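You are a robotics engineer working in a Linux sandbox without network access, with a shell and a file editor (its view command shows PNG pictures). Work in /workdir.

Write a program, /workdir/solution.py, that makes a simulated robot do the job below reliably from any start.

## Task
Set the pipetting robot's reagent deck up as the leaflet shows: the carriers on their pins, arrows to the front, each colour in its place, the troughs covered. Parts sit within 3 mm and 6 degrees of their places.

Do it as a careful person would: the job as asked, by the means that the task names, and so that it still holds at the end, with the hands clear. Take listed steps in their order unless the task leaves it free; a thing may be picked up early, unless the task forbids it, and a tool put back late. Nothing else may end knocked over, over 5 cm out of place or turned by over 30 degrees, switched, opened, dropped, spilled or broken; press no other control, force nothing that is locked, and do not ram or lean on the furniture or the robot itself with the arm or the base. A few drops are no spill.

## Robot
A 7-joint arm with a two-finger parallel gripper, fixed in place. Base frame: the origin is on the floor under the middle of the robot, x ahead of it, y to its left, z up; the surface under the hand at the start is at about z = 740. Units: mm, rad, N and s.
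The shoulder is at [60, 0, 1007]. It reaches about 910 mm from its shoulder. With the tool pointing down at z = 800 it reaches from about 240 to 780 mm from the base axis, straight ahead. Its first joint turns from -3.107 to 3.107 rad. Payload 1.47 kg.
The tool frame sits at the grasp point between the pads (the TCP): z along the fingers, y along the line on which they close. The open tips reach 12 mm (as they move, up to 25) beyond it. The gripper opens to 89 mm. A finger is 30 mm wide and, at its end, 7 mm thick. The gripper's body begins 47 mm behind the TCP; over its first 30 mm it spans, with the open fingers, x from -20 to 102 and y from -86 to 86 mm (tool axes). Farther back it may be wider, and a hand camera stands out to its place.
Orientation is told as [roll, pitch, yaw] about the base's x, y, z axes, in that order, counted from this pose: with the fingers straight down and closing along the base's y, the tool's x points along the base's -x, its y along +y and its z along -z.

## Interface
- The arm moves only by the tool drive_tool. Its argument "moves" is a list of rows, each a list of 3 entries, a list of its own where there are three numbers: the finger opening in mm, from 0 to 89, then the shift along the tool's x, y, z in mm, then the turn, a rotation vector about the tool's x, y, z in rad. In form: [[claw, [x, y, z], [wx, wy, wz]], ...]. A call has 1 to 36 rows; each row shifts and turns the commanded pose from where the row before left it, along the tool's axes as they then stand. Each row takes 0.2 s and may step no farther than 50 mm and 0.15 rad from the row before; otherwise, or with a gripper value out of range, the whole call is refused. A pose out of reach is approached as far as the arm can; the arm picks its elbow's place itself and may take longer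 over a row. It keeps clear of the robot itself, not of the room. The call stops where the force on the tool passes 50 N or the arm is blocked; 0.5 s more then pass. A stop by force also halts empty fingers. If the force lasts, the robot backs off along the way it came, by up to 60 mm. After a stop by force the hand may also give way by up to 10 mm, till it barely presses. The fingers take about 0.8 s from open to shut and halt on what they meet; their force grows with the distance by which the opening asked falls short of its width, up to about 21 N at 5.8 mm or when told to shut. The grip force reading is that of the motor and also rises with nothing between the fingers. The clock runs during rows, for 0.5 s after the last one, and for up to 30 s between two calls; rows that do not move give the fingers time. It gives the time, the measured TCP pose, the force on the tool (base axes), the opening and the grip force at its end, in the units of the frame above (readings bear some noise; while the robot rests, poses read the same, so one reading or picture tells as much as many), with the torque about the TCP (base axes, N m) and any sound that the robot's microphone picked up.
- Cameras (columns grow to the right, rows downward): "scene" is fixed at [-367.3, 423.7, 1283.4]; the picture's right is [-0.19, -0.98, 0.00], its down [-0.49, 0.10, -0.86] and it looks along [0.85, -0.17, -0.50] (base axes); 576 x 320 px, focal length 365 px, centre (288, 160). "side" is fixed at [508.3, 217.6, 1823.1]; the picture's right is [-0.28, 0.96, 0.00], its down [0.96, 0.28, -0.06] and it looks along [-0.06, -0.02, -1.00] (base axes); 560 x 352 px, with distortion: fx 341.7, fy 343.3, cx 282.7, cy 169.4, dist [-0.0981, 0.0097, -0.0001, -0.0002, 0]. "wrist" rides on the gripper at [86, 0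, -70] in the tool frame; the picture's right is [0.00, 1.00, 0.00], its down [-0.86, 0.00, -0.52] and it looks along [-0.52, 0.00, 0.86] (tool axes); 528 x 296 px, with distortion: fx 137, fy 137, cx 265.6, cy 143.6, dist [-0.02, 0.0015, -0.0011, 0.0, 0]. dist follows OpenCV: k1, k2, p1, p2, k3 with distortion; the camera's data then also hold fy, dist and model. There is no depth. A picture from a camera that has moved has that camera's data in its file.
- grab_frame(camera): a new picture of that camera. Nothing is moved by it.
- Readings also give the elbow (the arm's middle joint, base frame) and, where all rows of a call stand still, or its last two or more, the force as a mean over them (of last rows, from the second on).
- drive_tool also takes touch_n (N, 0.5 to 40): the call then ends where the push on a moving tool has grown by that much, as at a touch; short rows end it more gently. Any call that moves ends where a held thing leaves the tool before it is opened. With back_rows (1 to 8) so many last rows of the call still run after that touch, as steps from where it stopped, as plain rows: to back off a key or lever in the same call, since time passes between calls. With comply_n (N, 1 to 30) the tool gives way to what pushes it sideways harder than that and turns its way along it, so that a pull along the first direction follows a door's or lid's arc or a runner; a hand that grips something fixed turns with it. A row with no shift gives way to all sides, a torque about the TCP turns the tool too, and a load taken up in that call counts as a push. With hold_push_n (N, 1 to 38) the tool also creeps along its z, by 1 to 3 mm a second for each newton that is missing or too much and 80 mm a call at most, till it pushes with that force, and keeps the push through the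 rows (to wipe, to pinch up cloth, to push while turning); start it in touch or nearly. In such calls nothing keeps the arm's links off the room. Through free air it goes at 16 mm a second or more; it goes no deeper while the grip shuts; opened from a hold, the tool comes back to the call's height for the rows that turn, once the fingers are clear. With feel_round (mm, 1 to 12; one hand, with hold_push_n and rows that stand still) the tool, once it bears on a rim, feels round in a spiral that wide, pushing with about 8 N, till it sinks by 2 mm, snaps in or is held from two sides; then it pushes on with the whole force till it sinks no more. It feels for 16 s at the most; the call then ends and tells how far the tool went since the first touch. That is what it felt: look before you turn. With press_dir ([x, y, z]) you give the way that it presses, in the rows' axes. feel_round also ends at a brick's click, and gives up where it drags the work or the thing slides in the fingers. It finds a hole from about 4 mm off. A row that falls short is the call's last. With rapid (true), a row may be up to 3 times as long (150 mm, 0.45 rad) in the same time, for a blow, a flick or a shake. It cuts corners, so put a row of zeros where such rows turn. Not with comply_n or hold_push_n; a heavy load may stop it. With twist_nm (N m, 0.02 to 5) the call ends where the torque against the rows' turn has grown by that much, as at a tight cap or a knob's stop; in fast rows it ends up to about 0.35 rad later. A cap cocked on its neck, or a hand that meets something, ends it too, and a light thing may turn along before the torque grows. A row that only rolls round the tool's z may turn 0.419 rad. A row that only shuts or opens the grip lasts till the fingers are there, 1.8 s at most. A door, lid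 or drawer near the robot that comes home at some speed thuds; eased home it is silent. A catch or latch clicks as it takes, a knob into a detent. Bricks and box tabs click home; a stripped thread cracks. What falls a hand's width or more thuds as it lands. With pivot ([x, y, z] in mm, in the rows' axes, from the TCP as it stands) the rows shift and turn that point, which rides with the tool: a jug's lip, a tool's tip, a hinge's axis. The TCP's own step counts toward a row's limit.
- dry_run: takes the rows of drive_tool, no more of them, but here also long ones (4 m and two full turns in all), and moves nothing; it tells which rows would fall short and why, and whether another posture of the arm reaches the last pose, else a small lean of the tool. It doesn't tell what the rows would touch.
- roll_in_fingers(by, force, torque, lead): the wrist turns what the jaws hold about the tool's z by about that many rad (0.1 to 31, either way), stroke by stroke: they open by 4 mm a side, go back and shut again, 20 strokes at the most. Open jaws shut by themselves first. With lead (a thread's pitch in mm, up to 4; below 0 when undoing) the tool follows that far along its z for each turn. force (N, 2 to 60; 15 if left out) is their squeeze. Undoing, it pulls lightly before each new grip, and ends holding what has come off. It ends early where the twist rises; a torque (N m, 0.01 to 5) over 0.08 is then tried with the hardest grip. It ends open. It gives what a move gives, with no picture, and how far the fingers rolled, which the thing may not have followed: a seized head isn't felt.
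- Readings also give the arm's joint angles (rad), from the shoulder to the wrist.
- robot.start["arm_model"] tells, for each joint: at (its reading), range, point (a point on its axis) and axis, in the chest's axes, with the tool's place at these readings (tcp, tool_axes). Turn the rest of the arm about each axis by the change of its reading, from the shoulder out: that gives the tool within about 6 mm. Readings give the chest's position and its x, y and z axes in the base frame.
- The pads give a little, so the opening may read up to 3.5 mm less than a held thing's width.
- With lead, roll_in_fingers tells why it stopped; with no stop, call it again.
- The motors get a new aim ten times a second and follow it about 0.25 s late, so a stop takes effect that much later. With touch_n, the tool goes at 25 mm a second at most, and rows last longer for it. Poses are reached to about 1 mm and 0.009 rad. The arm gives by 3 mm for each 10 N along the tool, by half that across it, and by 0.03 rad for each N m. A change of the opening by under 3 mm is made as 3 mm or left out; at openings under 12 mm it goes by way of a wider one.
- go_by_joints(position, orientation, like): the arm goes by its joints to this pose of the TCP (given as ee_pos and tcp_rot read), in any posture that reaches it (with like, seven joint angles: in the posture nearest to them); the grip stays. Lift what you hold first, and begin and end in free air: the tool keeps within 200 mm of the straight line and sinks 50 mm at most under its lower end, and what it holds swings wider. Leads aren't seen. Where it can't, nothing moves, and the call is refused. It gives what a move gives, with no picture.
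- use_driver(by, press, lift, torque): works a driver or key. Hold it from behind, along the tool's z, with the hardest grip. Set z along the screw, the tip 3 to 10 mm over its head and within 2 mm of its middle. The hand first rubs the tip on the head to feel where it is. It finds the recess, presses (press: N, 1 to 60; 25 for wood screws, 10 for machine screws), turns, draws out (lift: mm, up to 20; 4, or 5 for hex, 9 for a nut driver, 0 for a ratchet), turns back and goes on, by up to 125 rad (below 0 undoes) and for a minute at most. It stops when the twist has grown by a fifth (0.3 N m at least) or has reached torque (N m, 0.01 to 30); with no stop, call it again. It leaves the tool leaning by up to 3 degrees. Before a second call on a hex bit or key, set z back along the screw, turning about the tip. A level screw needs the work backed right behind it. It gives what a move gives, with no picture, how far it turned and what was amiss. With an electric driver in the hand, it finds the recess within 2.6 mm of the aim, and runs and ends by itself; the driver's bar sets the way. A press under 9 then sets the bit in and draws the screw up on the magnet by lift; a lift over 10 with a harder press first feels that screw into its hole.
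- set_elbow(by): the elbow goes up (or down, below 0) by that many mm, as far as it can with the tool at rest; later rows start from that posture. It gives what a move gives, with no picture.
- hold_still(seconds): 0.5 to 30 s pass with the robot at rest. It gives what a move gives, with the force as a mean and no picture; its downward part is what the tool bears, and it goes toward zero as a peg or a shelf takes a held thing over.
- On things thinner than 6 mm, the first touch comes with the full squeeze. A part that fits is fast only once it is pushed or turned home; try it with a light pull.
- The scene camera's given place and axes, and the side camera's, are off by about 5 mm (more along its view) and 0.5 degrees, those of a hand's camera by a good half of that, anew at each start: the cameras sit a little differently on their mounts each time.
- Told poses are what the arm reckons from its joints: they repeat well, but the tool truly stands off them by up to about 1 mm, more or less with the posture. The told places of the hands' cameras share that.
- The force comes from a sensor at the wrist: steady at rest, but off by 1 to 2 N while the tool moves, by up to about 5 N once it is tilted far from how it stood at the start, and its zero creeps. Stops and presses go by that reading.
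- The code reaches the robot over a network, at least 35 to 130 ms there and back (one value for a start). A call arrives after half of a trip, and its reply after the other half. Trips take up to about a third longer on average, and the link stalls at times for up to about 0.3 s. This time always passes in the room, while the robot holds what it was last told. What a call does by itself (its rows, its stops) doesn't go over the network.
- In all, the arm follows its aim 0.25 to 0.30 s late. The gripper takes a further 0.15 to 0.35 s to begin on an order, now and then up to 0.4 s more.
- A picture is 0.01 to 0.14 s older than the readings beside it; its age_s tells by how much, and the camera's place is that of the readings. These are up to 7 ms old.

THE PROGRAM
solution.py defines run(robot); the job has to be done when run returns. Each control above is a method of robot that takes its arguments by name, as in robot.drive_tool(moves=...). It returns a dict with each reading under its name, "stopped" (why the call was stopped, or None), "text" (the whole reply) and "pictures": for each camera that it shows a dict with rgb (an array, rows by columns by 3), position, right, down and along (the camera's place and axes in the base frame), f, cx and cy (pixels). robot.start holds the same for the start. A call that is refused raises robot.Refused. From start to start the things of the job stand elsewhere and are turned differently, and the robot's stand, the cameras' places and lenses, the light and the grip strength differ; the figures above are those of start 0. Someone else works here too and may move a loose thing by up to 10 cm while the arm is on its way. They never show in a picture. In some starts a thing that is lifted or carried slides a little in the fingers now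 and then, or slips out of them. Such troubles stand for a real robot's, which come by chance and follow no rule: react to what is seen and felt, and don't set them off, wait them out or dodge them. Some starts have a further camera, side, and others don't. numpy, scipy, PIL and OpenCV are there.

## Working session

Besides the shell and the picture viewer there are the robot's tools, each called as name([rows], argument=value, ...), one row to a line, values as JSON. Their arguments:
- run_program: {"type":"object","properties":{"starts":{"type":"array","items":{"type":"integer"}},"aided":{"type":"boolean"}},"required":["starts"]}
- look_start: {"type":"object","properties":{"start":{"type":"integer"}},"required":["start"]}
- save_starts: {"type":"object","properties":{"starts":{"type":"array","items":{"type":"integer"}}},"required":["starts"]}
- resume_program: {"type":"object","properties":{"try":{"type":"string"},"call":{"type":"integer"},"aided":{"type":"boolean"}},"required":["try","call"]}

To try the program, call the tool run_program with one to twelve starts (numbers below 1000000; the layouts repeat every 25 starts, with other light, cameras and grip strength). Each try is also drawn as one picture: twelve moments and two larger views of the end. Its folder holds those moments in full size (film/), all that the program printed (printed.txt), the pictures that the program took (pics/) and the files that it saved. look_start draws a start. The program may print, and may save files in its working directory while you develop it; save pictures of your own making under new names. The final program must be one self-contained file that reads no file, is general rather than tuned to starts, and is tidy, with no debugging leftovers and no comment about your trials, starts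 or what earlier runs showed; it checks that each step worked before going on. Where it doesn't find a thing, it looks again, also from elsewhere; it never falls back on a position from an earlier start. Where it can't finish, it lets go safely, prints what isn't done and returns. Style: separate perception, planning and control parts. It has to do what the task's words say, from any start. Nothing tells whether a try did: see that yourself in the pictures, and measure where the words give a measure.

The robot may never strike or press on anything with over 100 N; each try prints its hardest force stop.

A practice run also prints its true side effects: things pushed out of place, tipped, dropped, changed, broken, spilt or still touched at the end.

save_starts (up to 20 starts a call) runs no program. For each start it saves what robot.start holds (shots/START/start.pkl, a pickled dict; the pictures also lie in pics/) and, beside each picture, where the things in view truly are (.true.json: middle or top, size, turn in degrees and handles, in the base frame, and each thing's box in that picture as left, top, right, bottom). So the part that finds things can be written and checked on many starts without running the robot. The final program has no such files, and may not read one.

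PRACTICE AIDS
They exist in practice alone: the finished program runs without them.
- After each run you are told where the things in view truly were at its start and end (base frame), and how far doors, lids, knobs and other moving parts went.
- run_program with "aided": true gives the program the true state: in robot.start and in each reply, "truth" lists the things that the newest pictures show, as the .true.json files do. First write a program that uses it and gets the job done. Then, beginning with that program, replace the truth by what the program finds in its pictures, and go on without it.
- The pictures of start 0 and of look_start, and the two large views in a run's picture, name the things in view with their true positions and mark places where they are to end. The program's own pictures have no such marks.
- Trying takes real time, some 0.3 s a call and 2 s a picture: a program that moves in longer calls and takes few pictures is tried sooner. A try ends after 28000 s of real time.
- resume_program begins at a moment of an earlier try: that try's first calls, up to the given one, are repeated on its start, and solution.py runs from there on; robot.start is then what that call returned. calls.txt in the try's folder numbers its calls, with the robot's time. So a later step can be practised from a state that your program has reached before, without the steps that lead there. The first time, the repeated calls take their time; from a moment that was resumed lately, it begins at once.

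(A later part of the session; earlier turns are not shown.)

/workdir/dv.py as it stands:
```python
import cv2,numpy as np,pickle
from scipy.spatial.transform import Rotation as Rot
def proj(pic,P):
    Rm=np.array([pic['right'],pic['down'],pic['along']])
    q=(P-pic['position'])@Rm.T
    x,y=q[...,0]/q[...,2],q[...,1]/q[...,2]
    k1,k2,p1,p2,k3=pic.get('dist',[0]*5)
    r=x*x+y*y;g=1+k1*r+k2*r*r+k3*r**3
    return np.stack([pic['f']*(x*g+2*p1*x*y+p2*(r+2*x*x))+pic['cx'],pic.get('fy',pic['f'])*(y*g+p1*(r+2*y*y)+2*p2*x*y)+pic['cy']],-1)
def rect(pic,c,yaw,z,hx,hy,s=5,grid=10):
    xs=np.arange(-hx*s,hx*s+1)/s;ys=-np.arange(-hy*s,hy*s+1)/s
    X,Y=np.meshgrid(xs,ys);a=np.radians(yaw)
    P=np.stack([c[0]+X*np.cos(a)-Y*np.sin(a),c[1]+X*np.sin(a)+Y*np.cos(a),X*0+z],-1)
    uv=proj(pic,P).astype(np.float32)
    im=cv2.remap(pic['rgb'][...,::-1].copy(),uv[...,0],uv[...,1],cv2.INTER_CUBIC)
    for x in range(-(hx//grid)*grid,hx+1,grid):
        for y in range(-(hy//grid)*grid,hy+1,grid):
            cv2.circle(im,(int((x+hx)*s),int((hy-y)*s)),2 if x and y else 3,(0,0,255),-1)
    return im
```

View /workdir/start0/pics/000_scene.png

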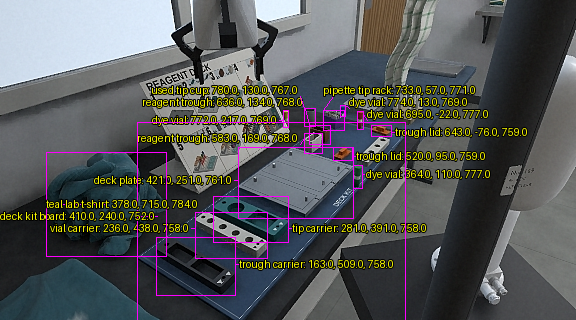

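```bash
cd /workdir && cat > ds.py <<'E'
import pickle,glob,numpy as np,cv2
def load(n):
    return pickle.load(open(glob.glob(f'runs/00[78]_start{n}/log.pkl')[0],'rb'))
ALL=[100,101,102,104,105,106,107,109,111,112,115,116,117,121,123]
def mosaic(ims,cols):
    h,w=ims[0].shape[:2]
    ims=list(ims)+[np.zeros_like(ims[0])]*(-len(ims)%cols)
    return np.vstack([np.hstack(ims[i:i+cols]) for i in range(0,len(ims),cols)])
E
python -c "
from ds import *
d=load(109)
ims=[e['pic']['rgb'][...,::-1] for e in d['log']]
cv2.imwrite('v/a.png',mosaic(ims,3))
print([e['tag'] for e in d['log']])
for t in d['truth']:print(t)
"
```

```text
['high', (0, 0, 900, 0, 0), (0, -10, 850, 0, 0.3), (0, 0, 860, np.float64(1.5), 0), (0, 0, 860, np.float64(-1.5), 0), (0, 0, 880, np.float64(-2.5), -0.25), (-260, 0, 920, 0, 0), (-380, 30, 920, 0, 0.3), (-340, 0, 920, 1.4, 0.2), (-130, -90, 920, 0, 0), (150, -100, 920, 0, 0), (220, 10, 920, 0, 0.15), (340, -90, 920, 0, 0), (350, 130, 930, 0, 0.35), (350, 60, 920, -1.4, 0.2)]
{'name': 'deck plate', 'centre': [491.0, 251.0, 761.0], 'size': [250.0, 200.0, 27.0], 'yaw': -45.0, 'tilt': 0, 'foot_top_z': [748.0, 775.0]}
{'name': 'trough carrier', 'centre': [248.0, 532.0, 758.0], 'size': [40.0, 174.0, 20.0], 'yaw': -52.0, 'tilt': 0, 'foot_top_z': [748.0, 768.0]}
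{'name': 'vial carrier', 'centre': [289.0, 454.0, 758.0], 'size': [34.0, 174.0, 20.0], 'yaw': -45.0, 'tilt': 0, 'foot_top_z': [748.0, 768.0]}
{'name': 'tip carrier', 'centre': [368.0, 425.0, 758.0], 'size': [56.0, 174.0, 20.0], 'yaw': -53.0, 'tilt': 0, 'foot_top_z': [748.0, 768.0]}
{'name': 'reagent trough', 'centre': [665.0, 177.0, 768.0], 'size': [28.0, 58.0, 40.0], 'yaw': -45.0, 'tilt': 0, 'foot_top_z': [748.0, 788.0]}
{'name': 'trough lid', 'centre': [496.0, 16.0, 755.0], 'size': [28.0, 58.0, 23.0], 'yaw': 53.0, 'tilt': 44, 'foot_top_z': [737.0, 773.0]}
{'name': 'reagent trough', 'centre': [707.0, 134.0, 768.0], 'size': [28.0, 58.0, 40.0], 'yaw': -45.0, 'tilt': 0, 'foot_top_z': [748.0, 788.0]}
{'name': 'trough lid', 'centre': [664.0, -5.0, 759.0], 'size': [28.0, 58.0, 23.0], 'yaw': 55.0, 'tilt': 0, 'foot_top_z': [748.0, 771.0]}
{'name': 'dye vial', 'centre': [706.0, -110.0, 777.0], 'size': [18.0, 18.0, 59.0], 'yaw': 67.0, 'tilt': 0, 'foot_top_z': [748.0, 807.0]}
{'name': 'dye vial', 'centre': [801.0, 152.0, 769.0], 'size': [18.0, 18.0, 59.0], 'yaw': -171.0, 'tilt': 0, 'foot_top_z': [740.0, 799.0]}
{'name': 'dye vial', 'centre': [646.0, -97.0, 777.0], 'size': [18.0, 18.0, 59.0], 'yaw': 9.0, 'tilt': 0, 'foot_top_z': [748.0, 807.0]}
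{'name': 'dye vial', 'centre': [557.0, -25.0, 777.0], 'size': [18.0, 18.0, 59.0], 'yaw': -140.0, 'tilt': 0, 'foot_top_z': [748.0, 807.0]}
{'name': 'pipette tip rack', 'centre': [759.0, 98.0, 771.0], 'size': [44.0, 58.0, 46.0], 'yaw': -108.0, 'tilt': 0, 'foot_top_z': [748.0, 794.0]}
{'name': 'used tip cup', 'centre': [793.0, 6.0, 775.0], 'size': [38.0, 38.0, 54.0], 'yaw': -116.0, 'tilt': 0, 'foot_top_z': [748.0, 802.0]}
{'name': 'deck kit board', 'centre': [481.0, 240.0, 752.0], 'size': [820.0, 270.0, 24.0], 'yaw': -45.0, 'tilt': 0, 'foot_top_z': [740.0, 764.0]}
{'name': 'deck leaflet', 'centre': [681.0, 449.0, 873.0], 'size': [420.0, 193.0, 265.0], 'yaw': -42.0, 'tilt': 0, 'foot_top_z': [740.0, 1005.0]}
{'name': 'teal lab t-shirt', 'centre': [449.0, 715.0, 784.0], 'corners': [[299.0, 656.0, 747.0], [437.0, 583.0, 742.0], [547.0, 723.0, 801.0], [435.0, 829.0, 743.0]], 'top_z': 884.0, 'own_corners': [[376.0, 775.0, 743.0], [469.0, 721.0, 742.0], [300.0, 680.0, 752.0], [442.0, 806.0, 741.0]], 'lies_open': 0.12, 'neck': [504.0, 614.0, 745.0]}
{'name': 'folded teal t-shirt', 'centre': [80.0, 724.0, 769.0], 'size': [286.0, 372.0, 20.0], 'yaw': -44.0, 'tilt': 0, 'foot_top_z': [760.0, 779.0]}
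{'name': 'draining peg', 'centre': [793.0, -211.0, 793.0], 'size': [14.0, 14.0, 94.0], 'yaw': -45.0, 'tilt': 0, 'foot_top_z': [746.0, 840.0]}
{'name': 'draining peg', 'centre': [827.0, -177.0, 793.0], 'size': [14.0, 14.0, 94.0], 'yaw': -45.0, 'tilt': 0, 'foot_top_z': [746.0, 840.0]}
{'name': 'draining stand', 'centre': [955.0, -120.0, 754.0], 'size': [160.0, 124.0, 28.0], 'yaw': -45.0, 'tilt': 0, 'foot_top_z': [740.0, 768.0]}
```

View /workdir/v/a.png

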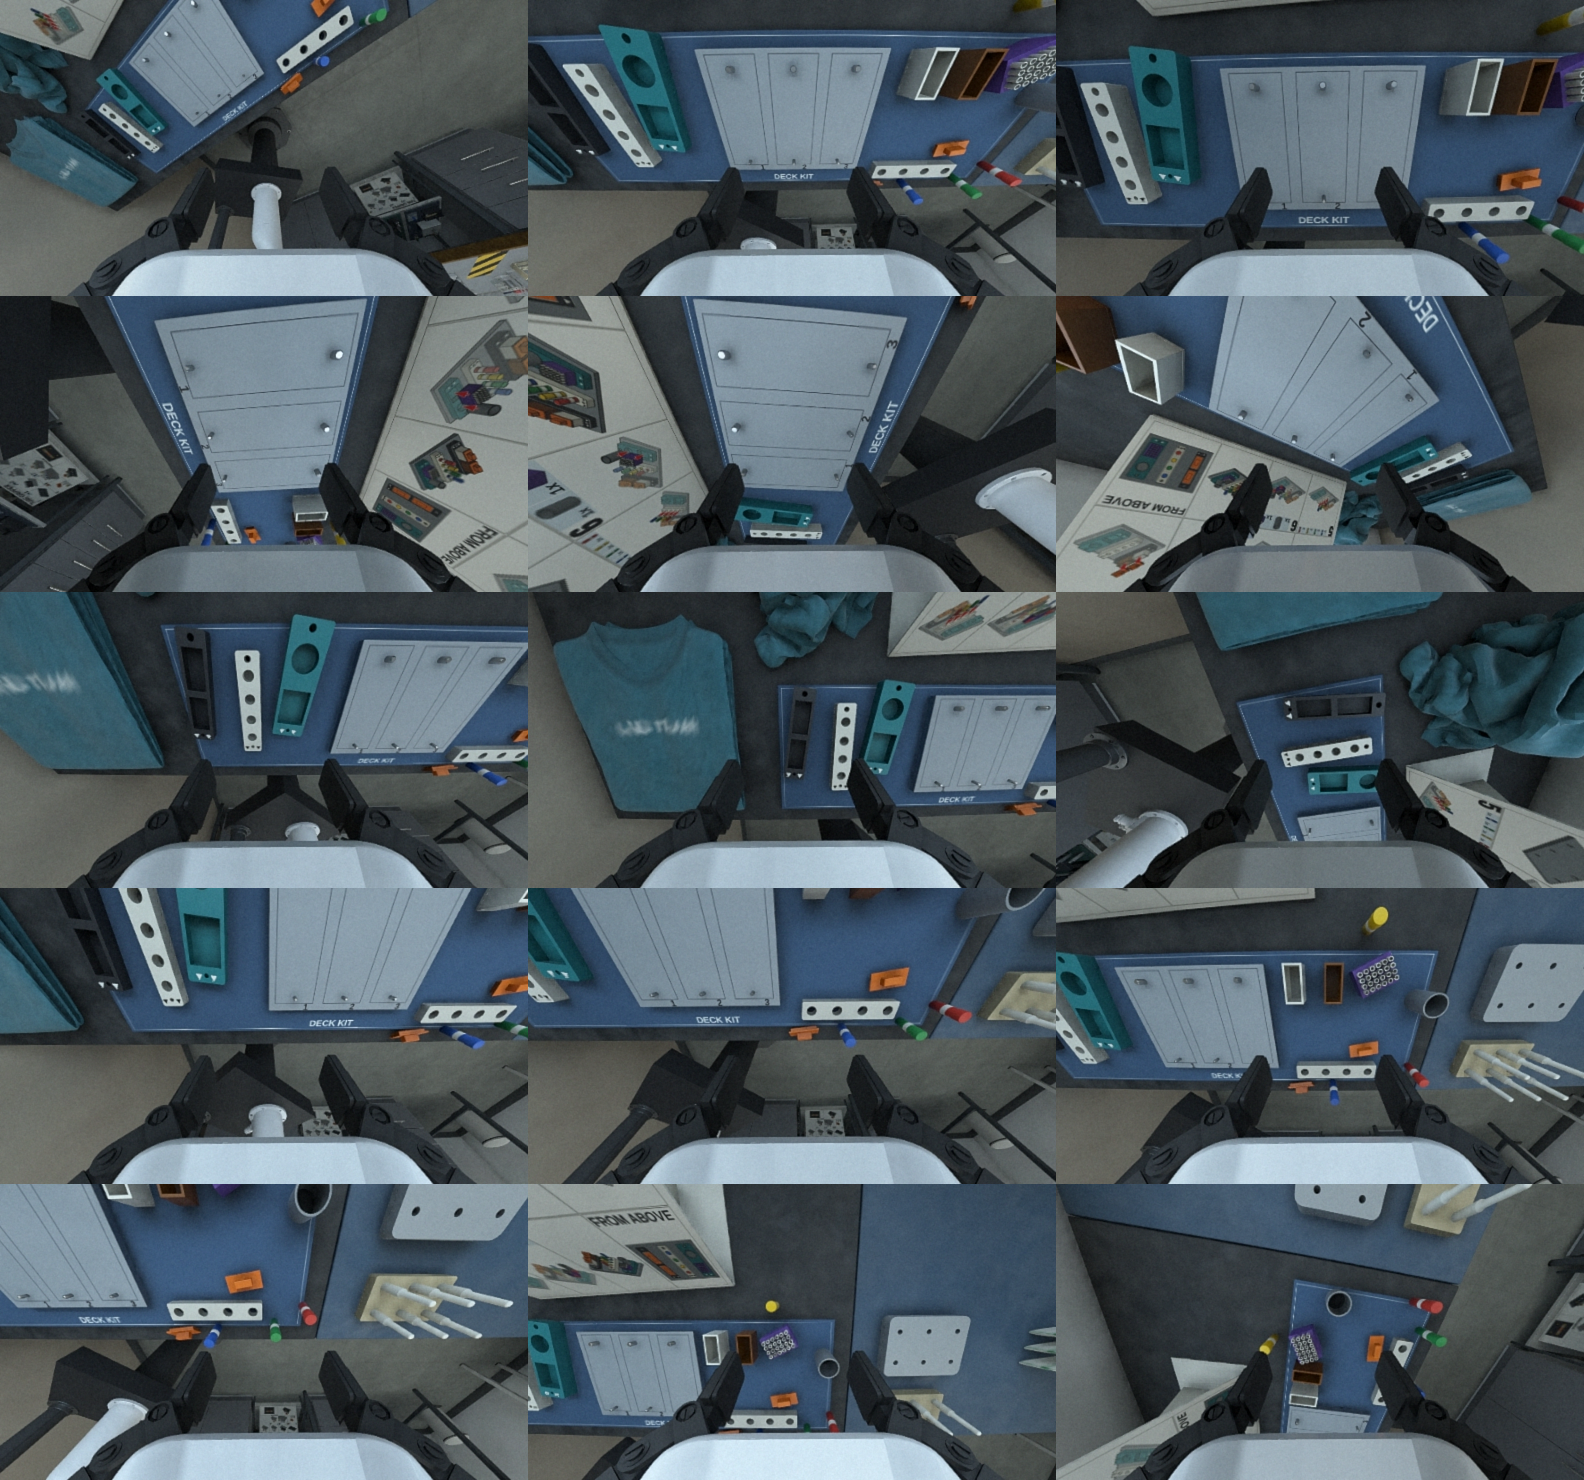

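```bash
cd /workdir && cat > lf.py <<'E'
from ds import *
from dv import proj
out=[]
for n in ALL:
    d=load(n);L=[t for t in d['truth'] if t['name']=='deck leaflet'][0]
    a=np.radians(L['yaw']);ex=np.array([np.cos(a),np.sin(a),0]);ey=np.array([-np.sin(a),np.cos(a),0])
    o=np.array([*L['centre'][:2],741.])-96.5*ey;up=np.cos(np.radians(62))*ey+np.sin(np.radians(62))*np.array([0,0,1])
    U,W=np.meshgrid(np.arange(60,215,.5),np.arange(150,0,-.5))
    P=o+U[...,None]*ex+W[...,None]*up
    best=None
    for e in d['log']:
        p=e['pic'];q=(P[::20,::20]-p['position'])@np.array(p['along'])
        if q.min()<10: continue
        uv=proj(p,P[::20,::20]);ins=((uv>0)&(uv<[528,225])).all(-1).mean()
        ar=cv2.contourArea(np.array([uv[0,0],uv[0,-1],uv[-1,-1],uv[-1,0]],np.float32))
        s=(ins>.93)*ar
        if best is None or s>best[0]:best=(s,p)
    uv=proj(best[1],P).astype(np.float32)
    im=cv2.remap(best[1]['rgb'][...,::-1].copy(),uv[...,0],uv[...,1],cv2.INTER_CUBIC)
    im=np.clip(im*(230/np.percentile(im,90)),0,255).astype(np.uint8)
    cv2.putText(im,str(n),(5,20),0,.6,(0,0,255),2);out.append(im)
cv2.imwrite('v/a.png',mosaic(out,5))
E
python lf.py
```

```text
(no output)
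```

View /workdir/v/a.png

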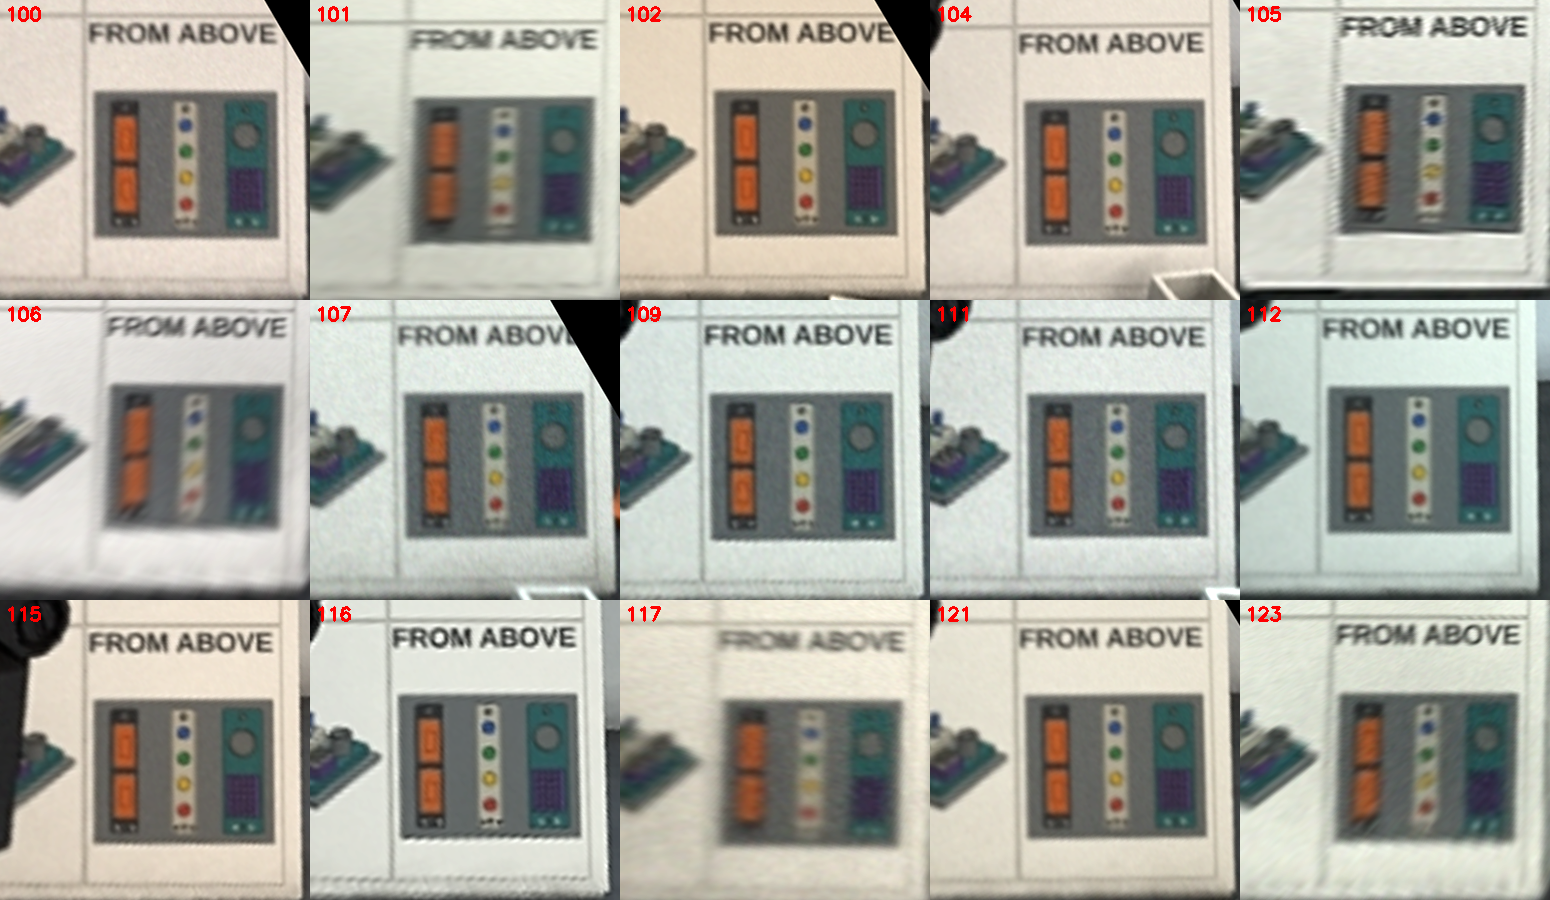

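```bash
cd /workdir && python -c "
from ds import *
L=pickle.load(open('runs/006_start22/log.pkl','rb'))
print(len(L),[ (i,e['tag']) for i,e in enumerate(L)])
print(L[0].keys())
sel=[e for e in L if 'hover' in str(e['tag']) or 'lifted' in str(e['tag'])]
ims=[cv2.resize(e['pic']['rgb'][0:230,150:380,::-1],None,fx=1.4,fy=1.4,interpolation=cv2.INTER_CUBIC) for e in sel]
cv2.imwrite('v/a.png',mosaic(ims,5))
d=load(117)
ims=[np.clip(cv2.resize(e['pic']['rgb'][0:230,100:430,::-1],None,fx=1.6,fy=1.6,interpolation=cv2.INTER_CUBIC)*2.0,0,255).astype(np.uint8) for e in d['log'][5:8]]
print([e['tag'] for e in d['log']])
cv2.imwrite('v/b.png',mosaic(ims,3))
"
```

```text
Traceback (most recent call last):
  File "<string>", line 4, in <module>
    print(len(L),[ (i,e['tag']) for i,e in enumerate(L)])
                      ~^^^^^^^
KeyError: 'tag'
```

View /workdir/v/a.png

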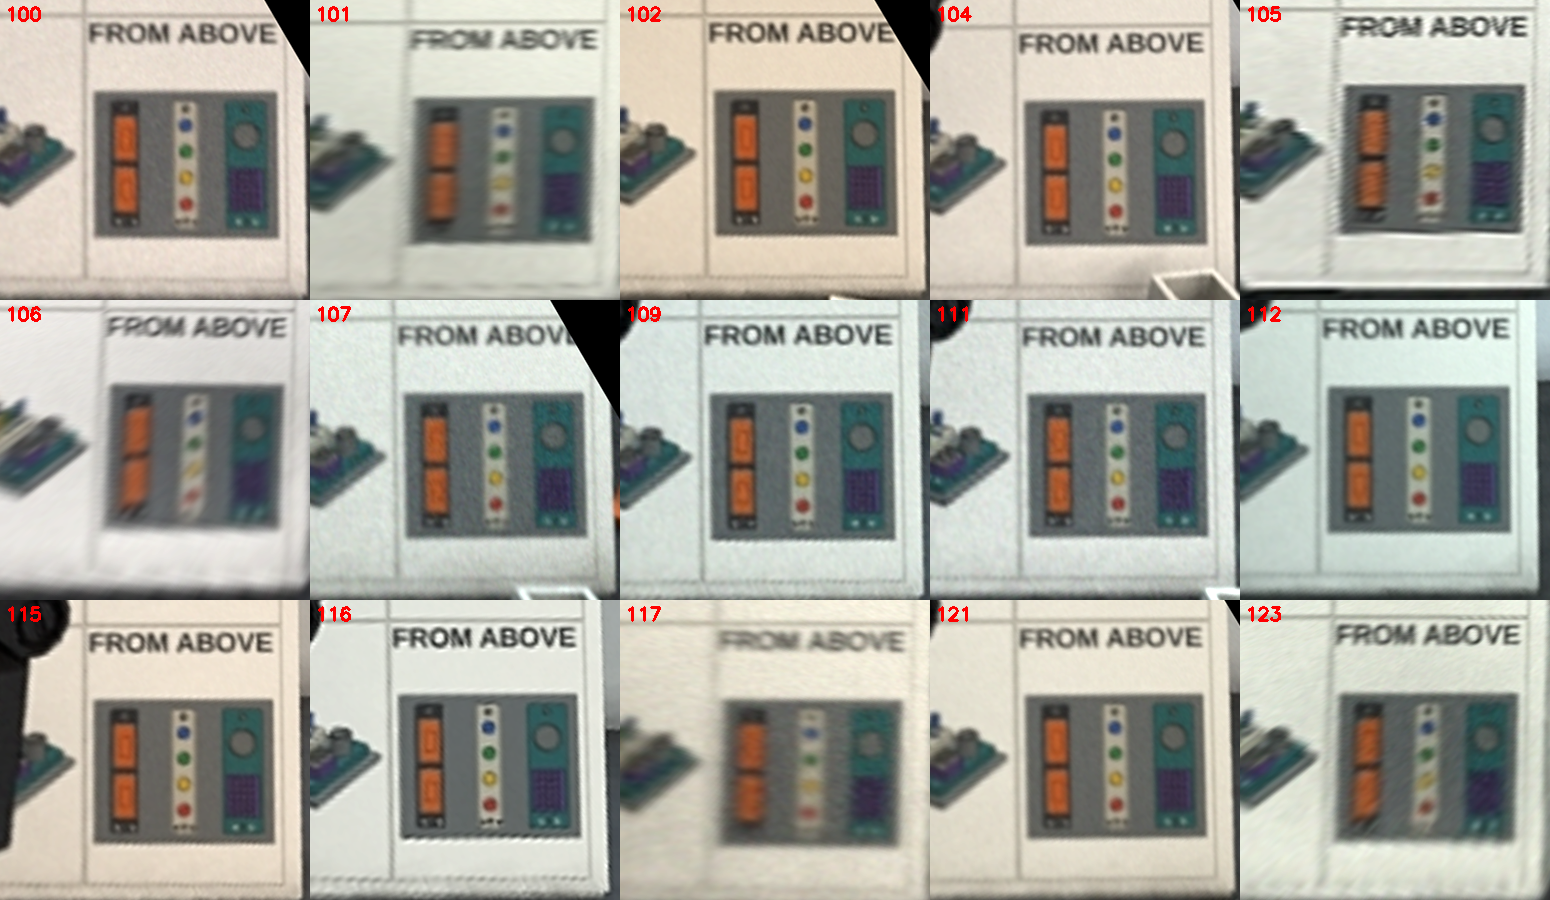

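View /workdir/v/b.png

```text
The path /workdir/v/b.png does not exist. Please provide a valid path.
```

```bash
cd /workdir && python -c "
from ds import *
L=pickle.load(open('runs/006_start22/log.pkl','rb'))
L=[e for e in L if 'tag' in e and 'pic' in e]
print(len(L),[e['tag'] for e in L][:16])
print(L[0].keys())
sel=[e for e in L if 'hover' in str(e['tag']) or 'lifted' in str(e['tag'])]
ims=[cv2.resize(e['pic']['rgb'][0:230,150:380,::-1],None,fx=1.4,fy=1.4,interpolation=cv2.INTER_CUBIC) for e in sel]
cv2.imwrite('v/a.png',mosaic(ims,5))
d=load(117)
ims=[np.clip(cv2.resize(e['pic']['rgb'][0:230,100:430,::-1],None,fx=1.6,fy=1.6,interpolation=cv2.INTER_CUBIC)*2.0,0,255).astype(np.uint8) for e in d['log'][5:8]]
print([e['tag'] for e in d['log']])
cv2.imwrite('v/b.png',mosaic(ims,3))
"
```

```text
82 ['kc hover', 'kc open', 'kc shut', 'kc lifted', 'kc over', 'kc down', 'kc done', 'vc hover', 'vc open', 'vc shut', 'vc lifted', 'vc over', 'vc down', 'vc done', 'tc hover', 'tc open']
dict_keys(['tag', 'pic', 'p', 'R', 'truth'])
['high', (0, 0, 900, 0, 0), (0, -10, 850, 0, 0.3), (0, 0, 860, np.float64(-1.5), 0), (0, 0, 860, np.float64(1.5), 0), (0, 0, 880, np.float64(2.5), -0.25), (-260, 0, 920, 0, 0), (-360, 20, 920, 0, 0), (-300, -20, 920, 1.2, 0), (-130, -90, 920, 0, 0), (170, -90, 920, 0, 0), (220, 10, 920, 0, 0), (340, -60, 920, 0, 0), (370, 140, 920, 0, 0), (340, 30, 920, -1.2, 0)]
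```

View /workdir/v/a.png

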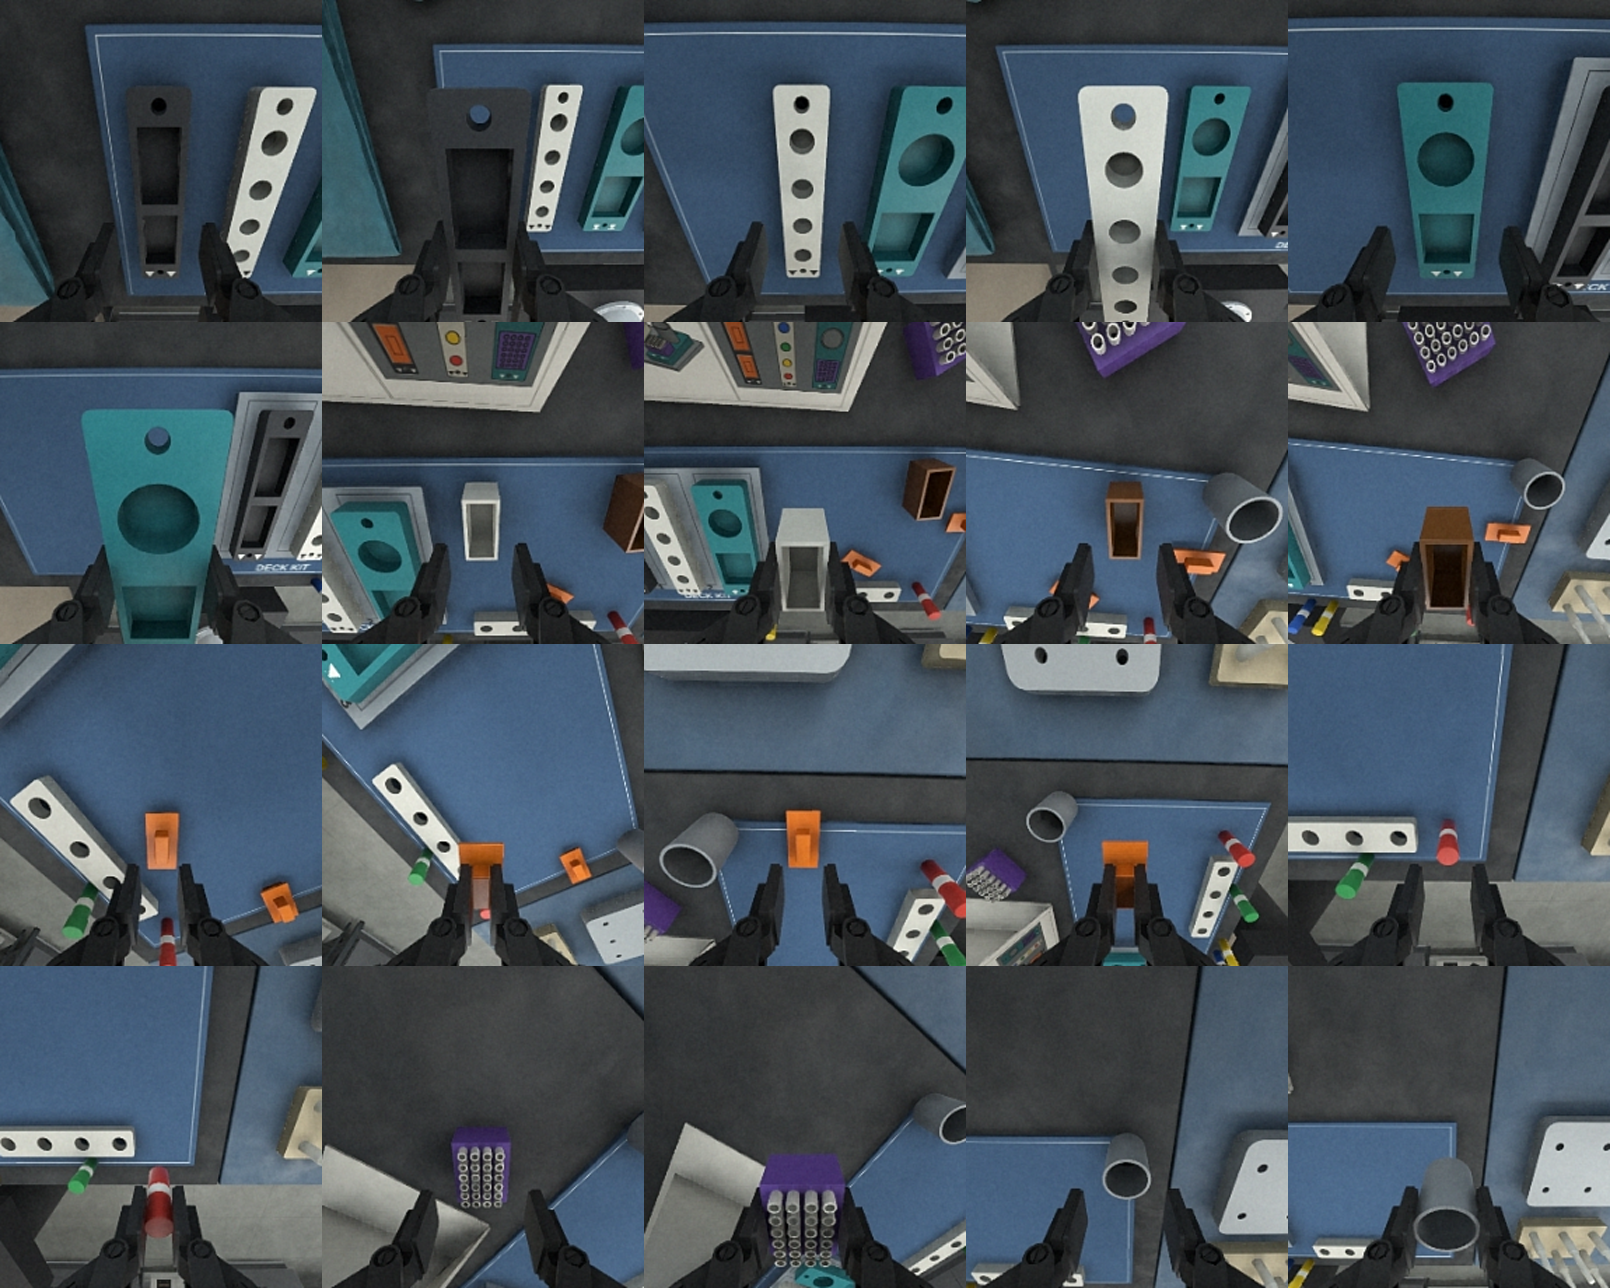

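View /workdir/v/b.png

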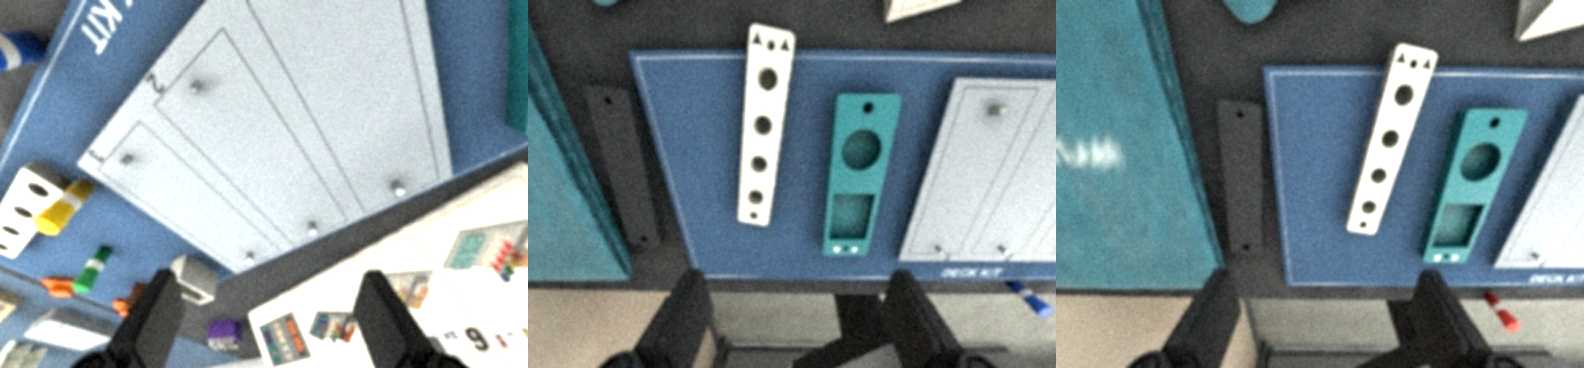

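```bash
cd /workdir && cat > r1.py <<'E'
from ds import *
from dv import *
L=pickle.load(open('runs/005_start22/log.pkl','rb'))
L=[e for e in L if 'tag' in e and 'pic' in e]
print([e['tag'] for e in L])
c=np.array([2.3,0.7,-3.7,0.0019,0.0002,0.0015])
def cal(p):
    p=dict(p);R=np.array([p['right'],p['down'],p['along']]);p['position']=np.array(p['position'])+R.T@c[:3]
    R=cv2.Rodrigues(c[3:])[0]@R;p['right'],p['down'],p['along']=R;p['cx']-=.2;p['cy']-=.8;return p
def best(pt):
    b=None
    for e in L:
        p=cal(e['pic']);d=(pt-p['position'])@p['along'];uv=proj(p,pt)
        if d>10 and 20<uv[0]<500 and 20<uv[1]<155:
            s=1/d
            if b is None or s>b[0]:b=(s,p)
    return b[1]
def W(x,y,z): return np.array([425+y,-70-x,z],float)
ims=[]
for x in(-365,-287,-198):
    pt=W(x,-70,768);ims.append(rect(best(pt),pt,-90,768,35,30,s=7))
a=np.hstack(ims)
pt=W(250,-110,764);b=rect(best(pt),pt,-90,764,105,30,s=7)
w=min(a.shape[1],b.shape[1])
cv2.imwrite('v/a.png',np.vstack([a[:,:w],b[:,:w]]))
E
python r1.py; cat > r2.py <<'E'
from ds import *
ims=[]
for n in (100,107,116,121):
    d=load(n)
    for i in (7,8,14): ims.append(d['log'][i]['pic']['rgb'][...,::-1])
cv2.imwrite('v/b.png',mosaic(ims,3))
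E
python r2.py
```

```text
['high', 'deck', 'deck', 'deck', 'deck', 'deck', 'deck', 'deck', 'deck', 'deck', 'deck', 'deck', 'deck', 'deck', 'carrier-198', 'carrier-198', 'carrier-198', 'carrier-198', 'carrier-287', 'carrier-287', 'carrier-287', 'carrier-287', 'carrier-365', 'carrier-365', 'carrier-365', 'carrier-365', 'reagent trough', 'reagent trough', 'reagent trough', 'reagent trough', 'reagent trough', 'trough lid', 'trough lid', 'trough lid', 'trough lid', 'trough lid', 'reagent trough', 'reagent trough', 'reagent trough', 'reagent trough', 'reagent trough', 'dye vial', 'dye vial', 'dye vial', 'dye vial', 'dye vial', 'pipette tip rack', 'pipette tip rack', 'pipette tip rack', 'pipette tip rack', 'pipette tip rack', 'used tip cup', 'used tip cup', 'used tip cup', 'used tip cup', 'used tip cup']
```

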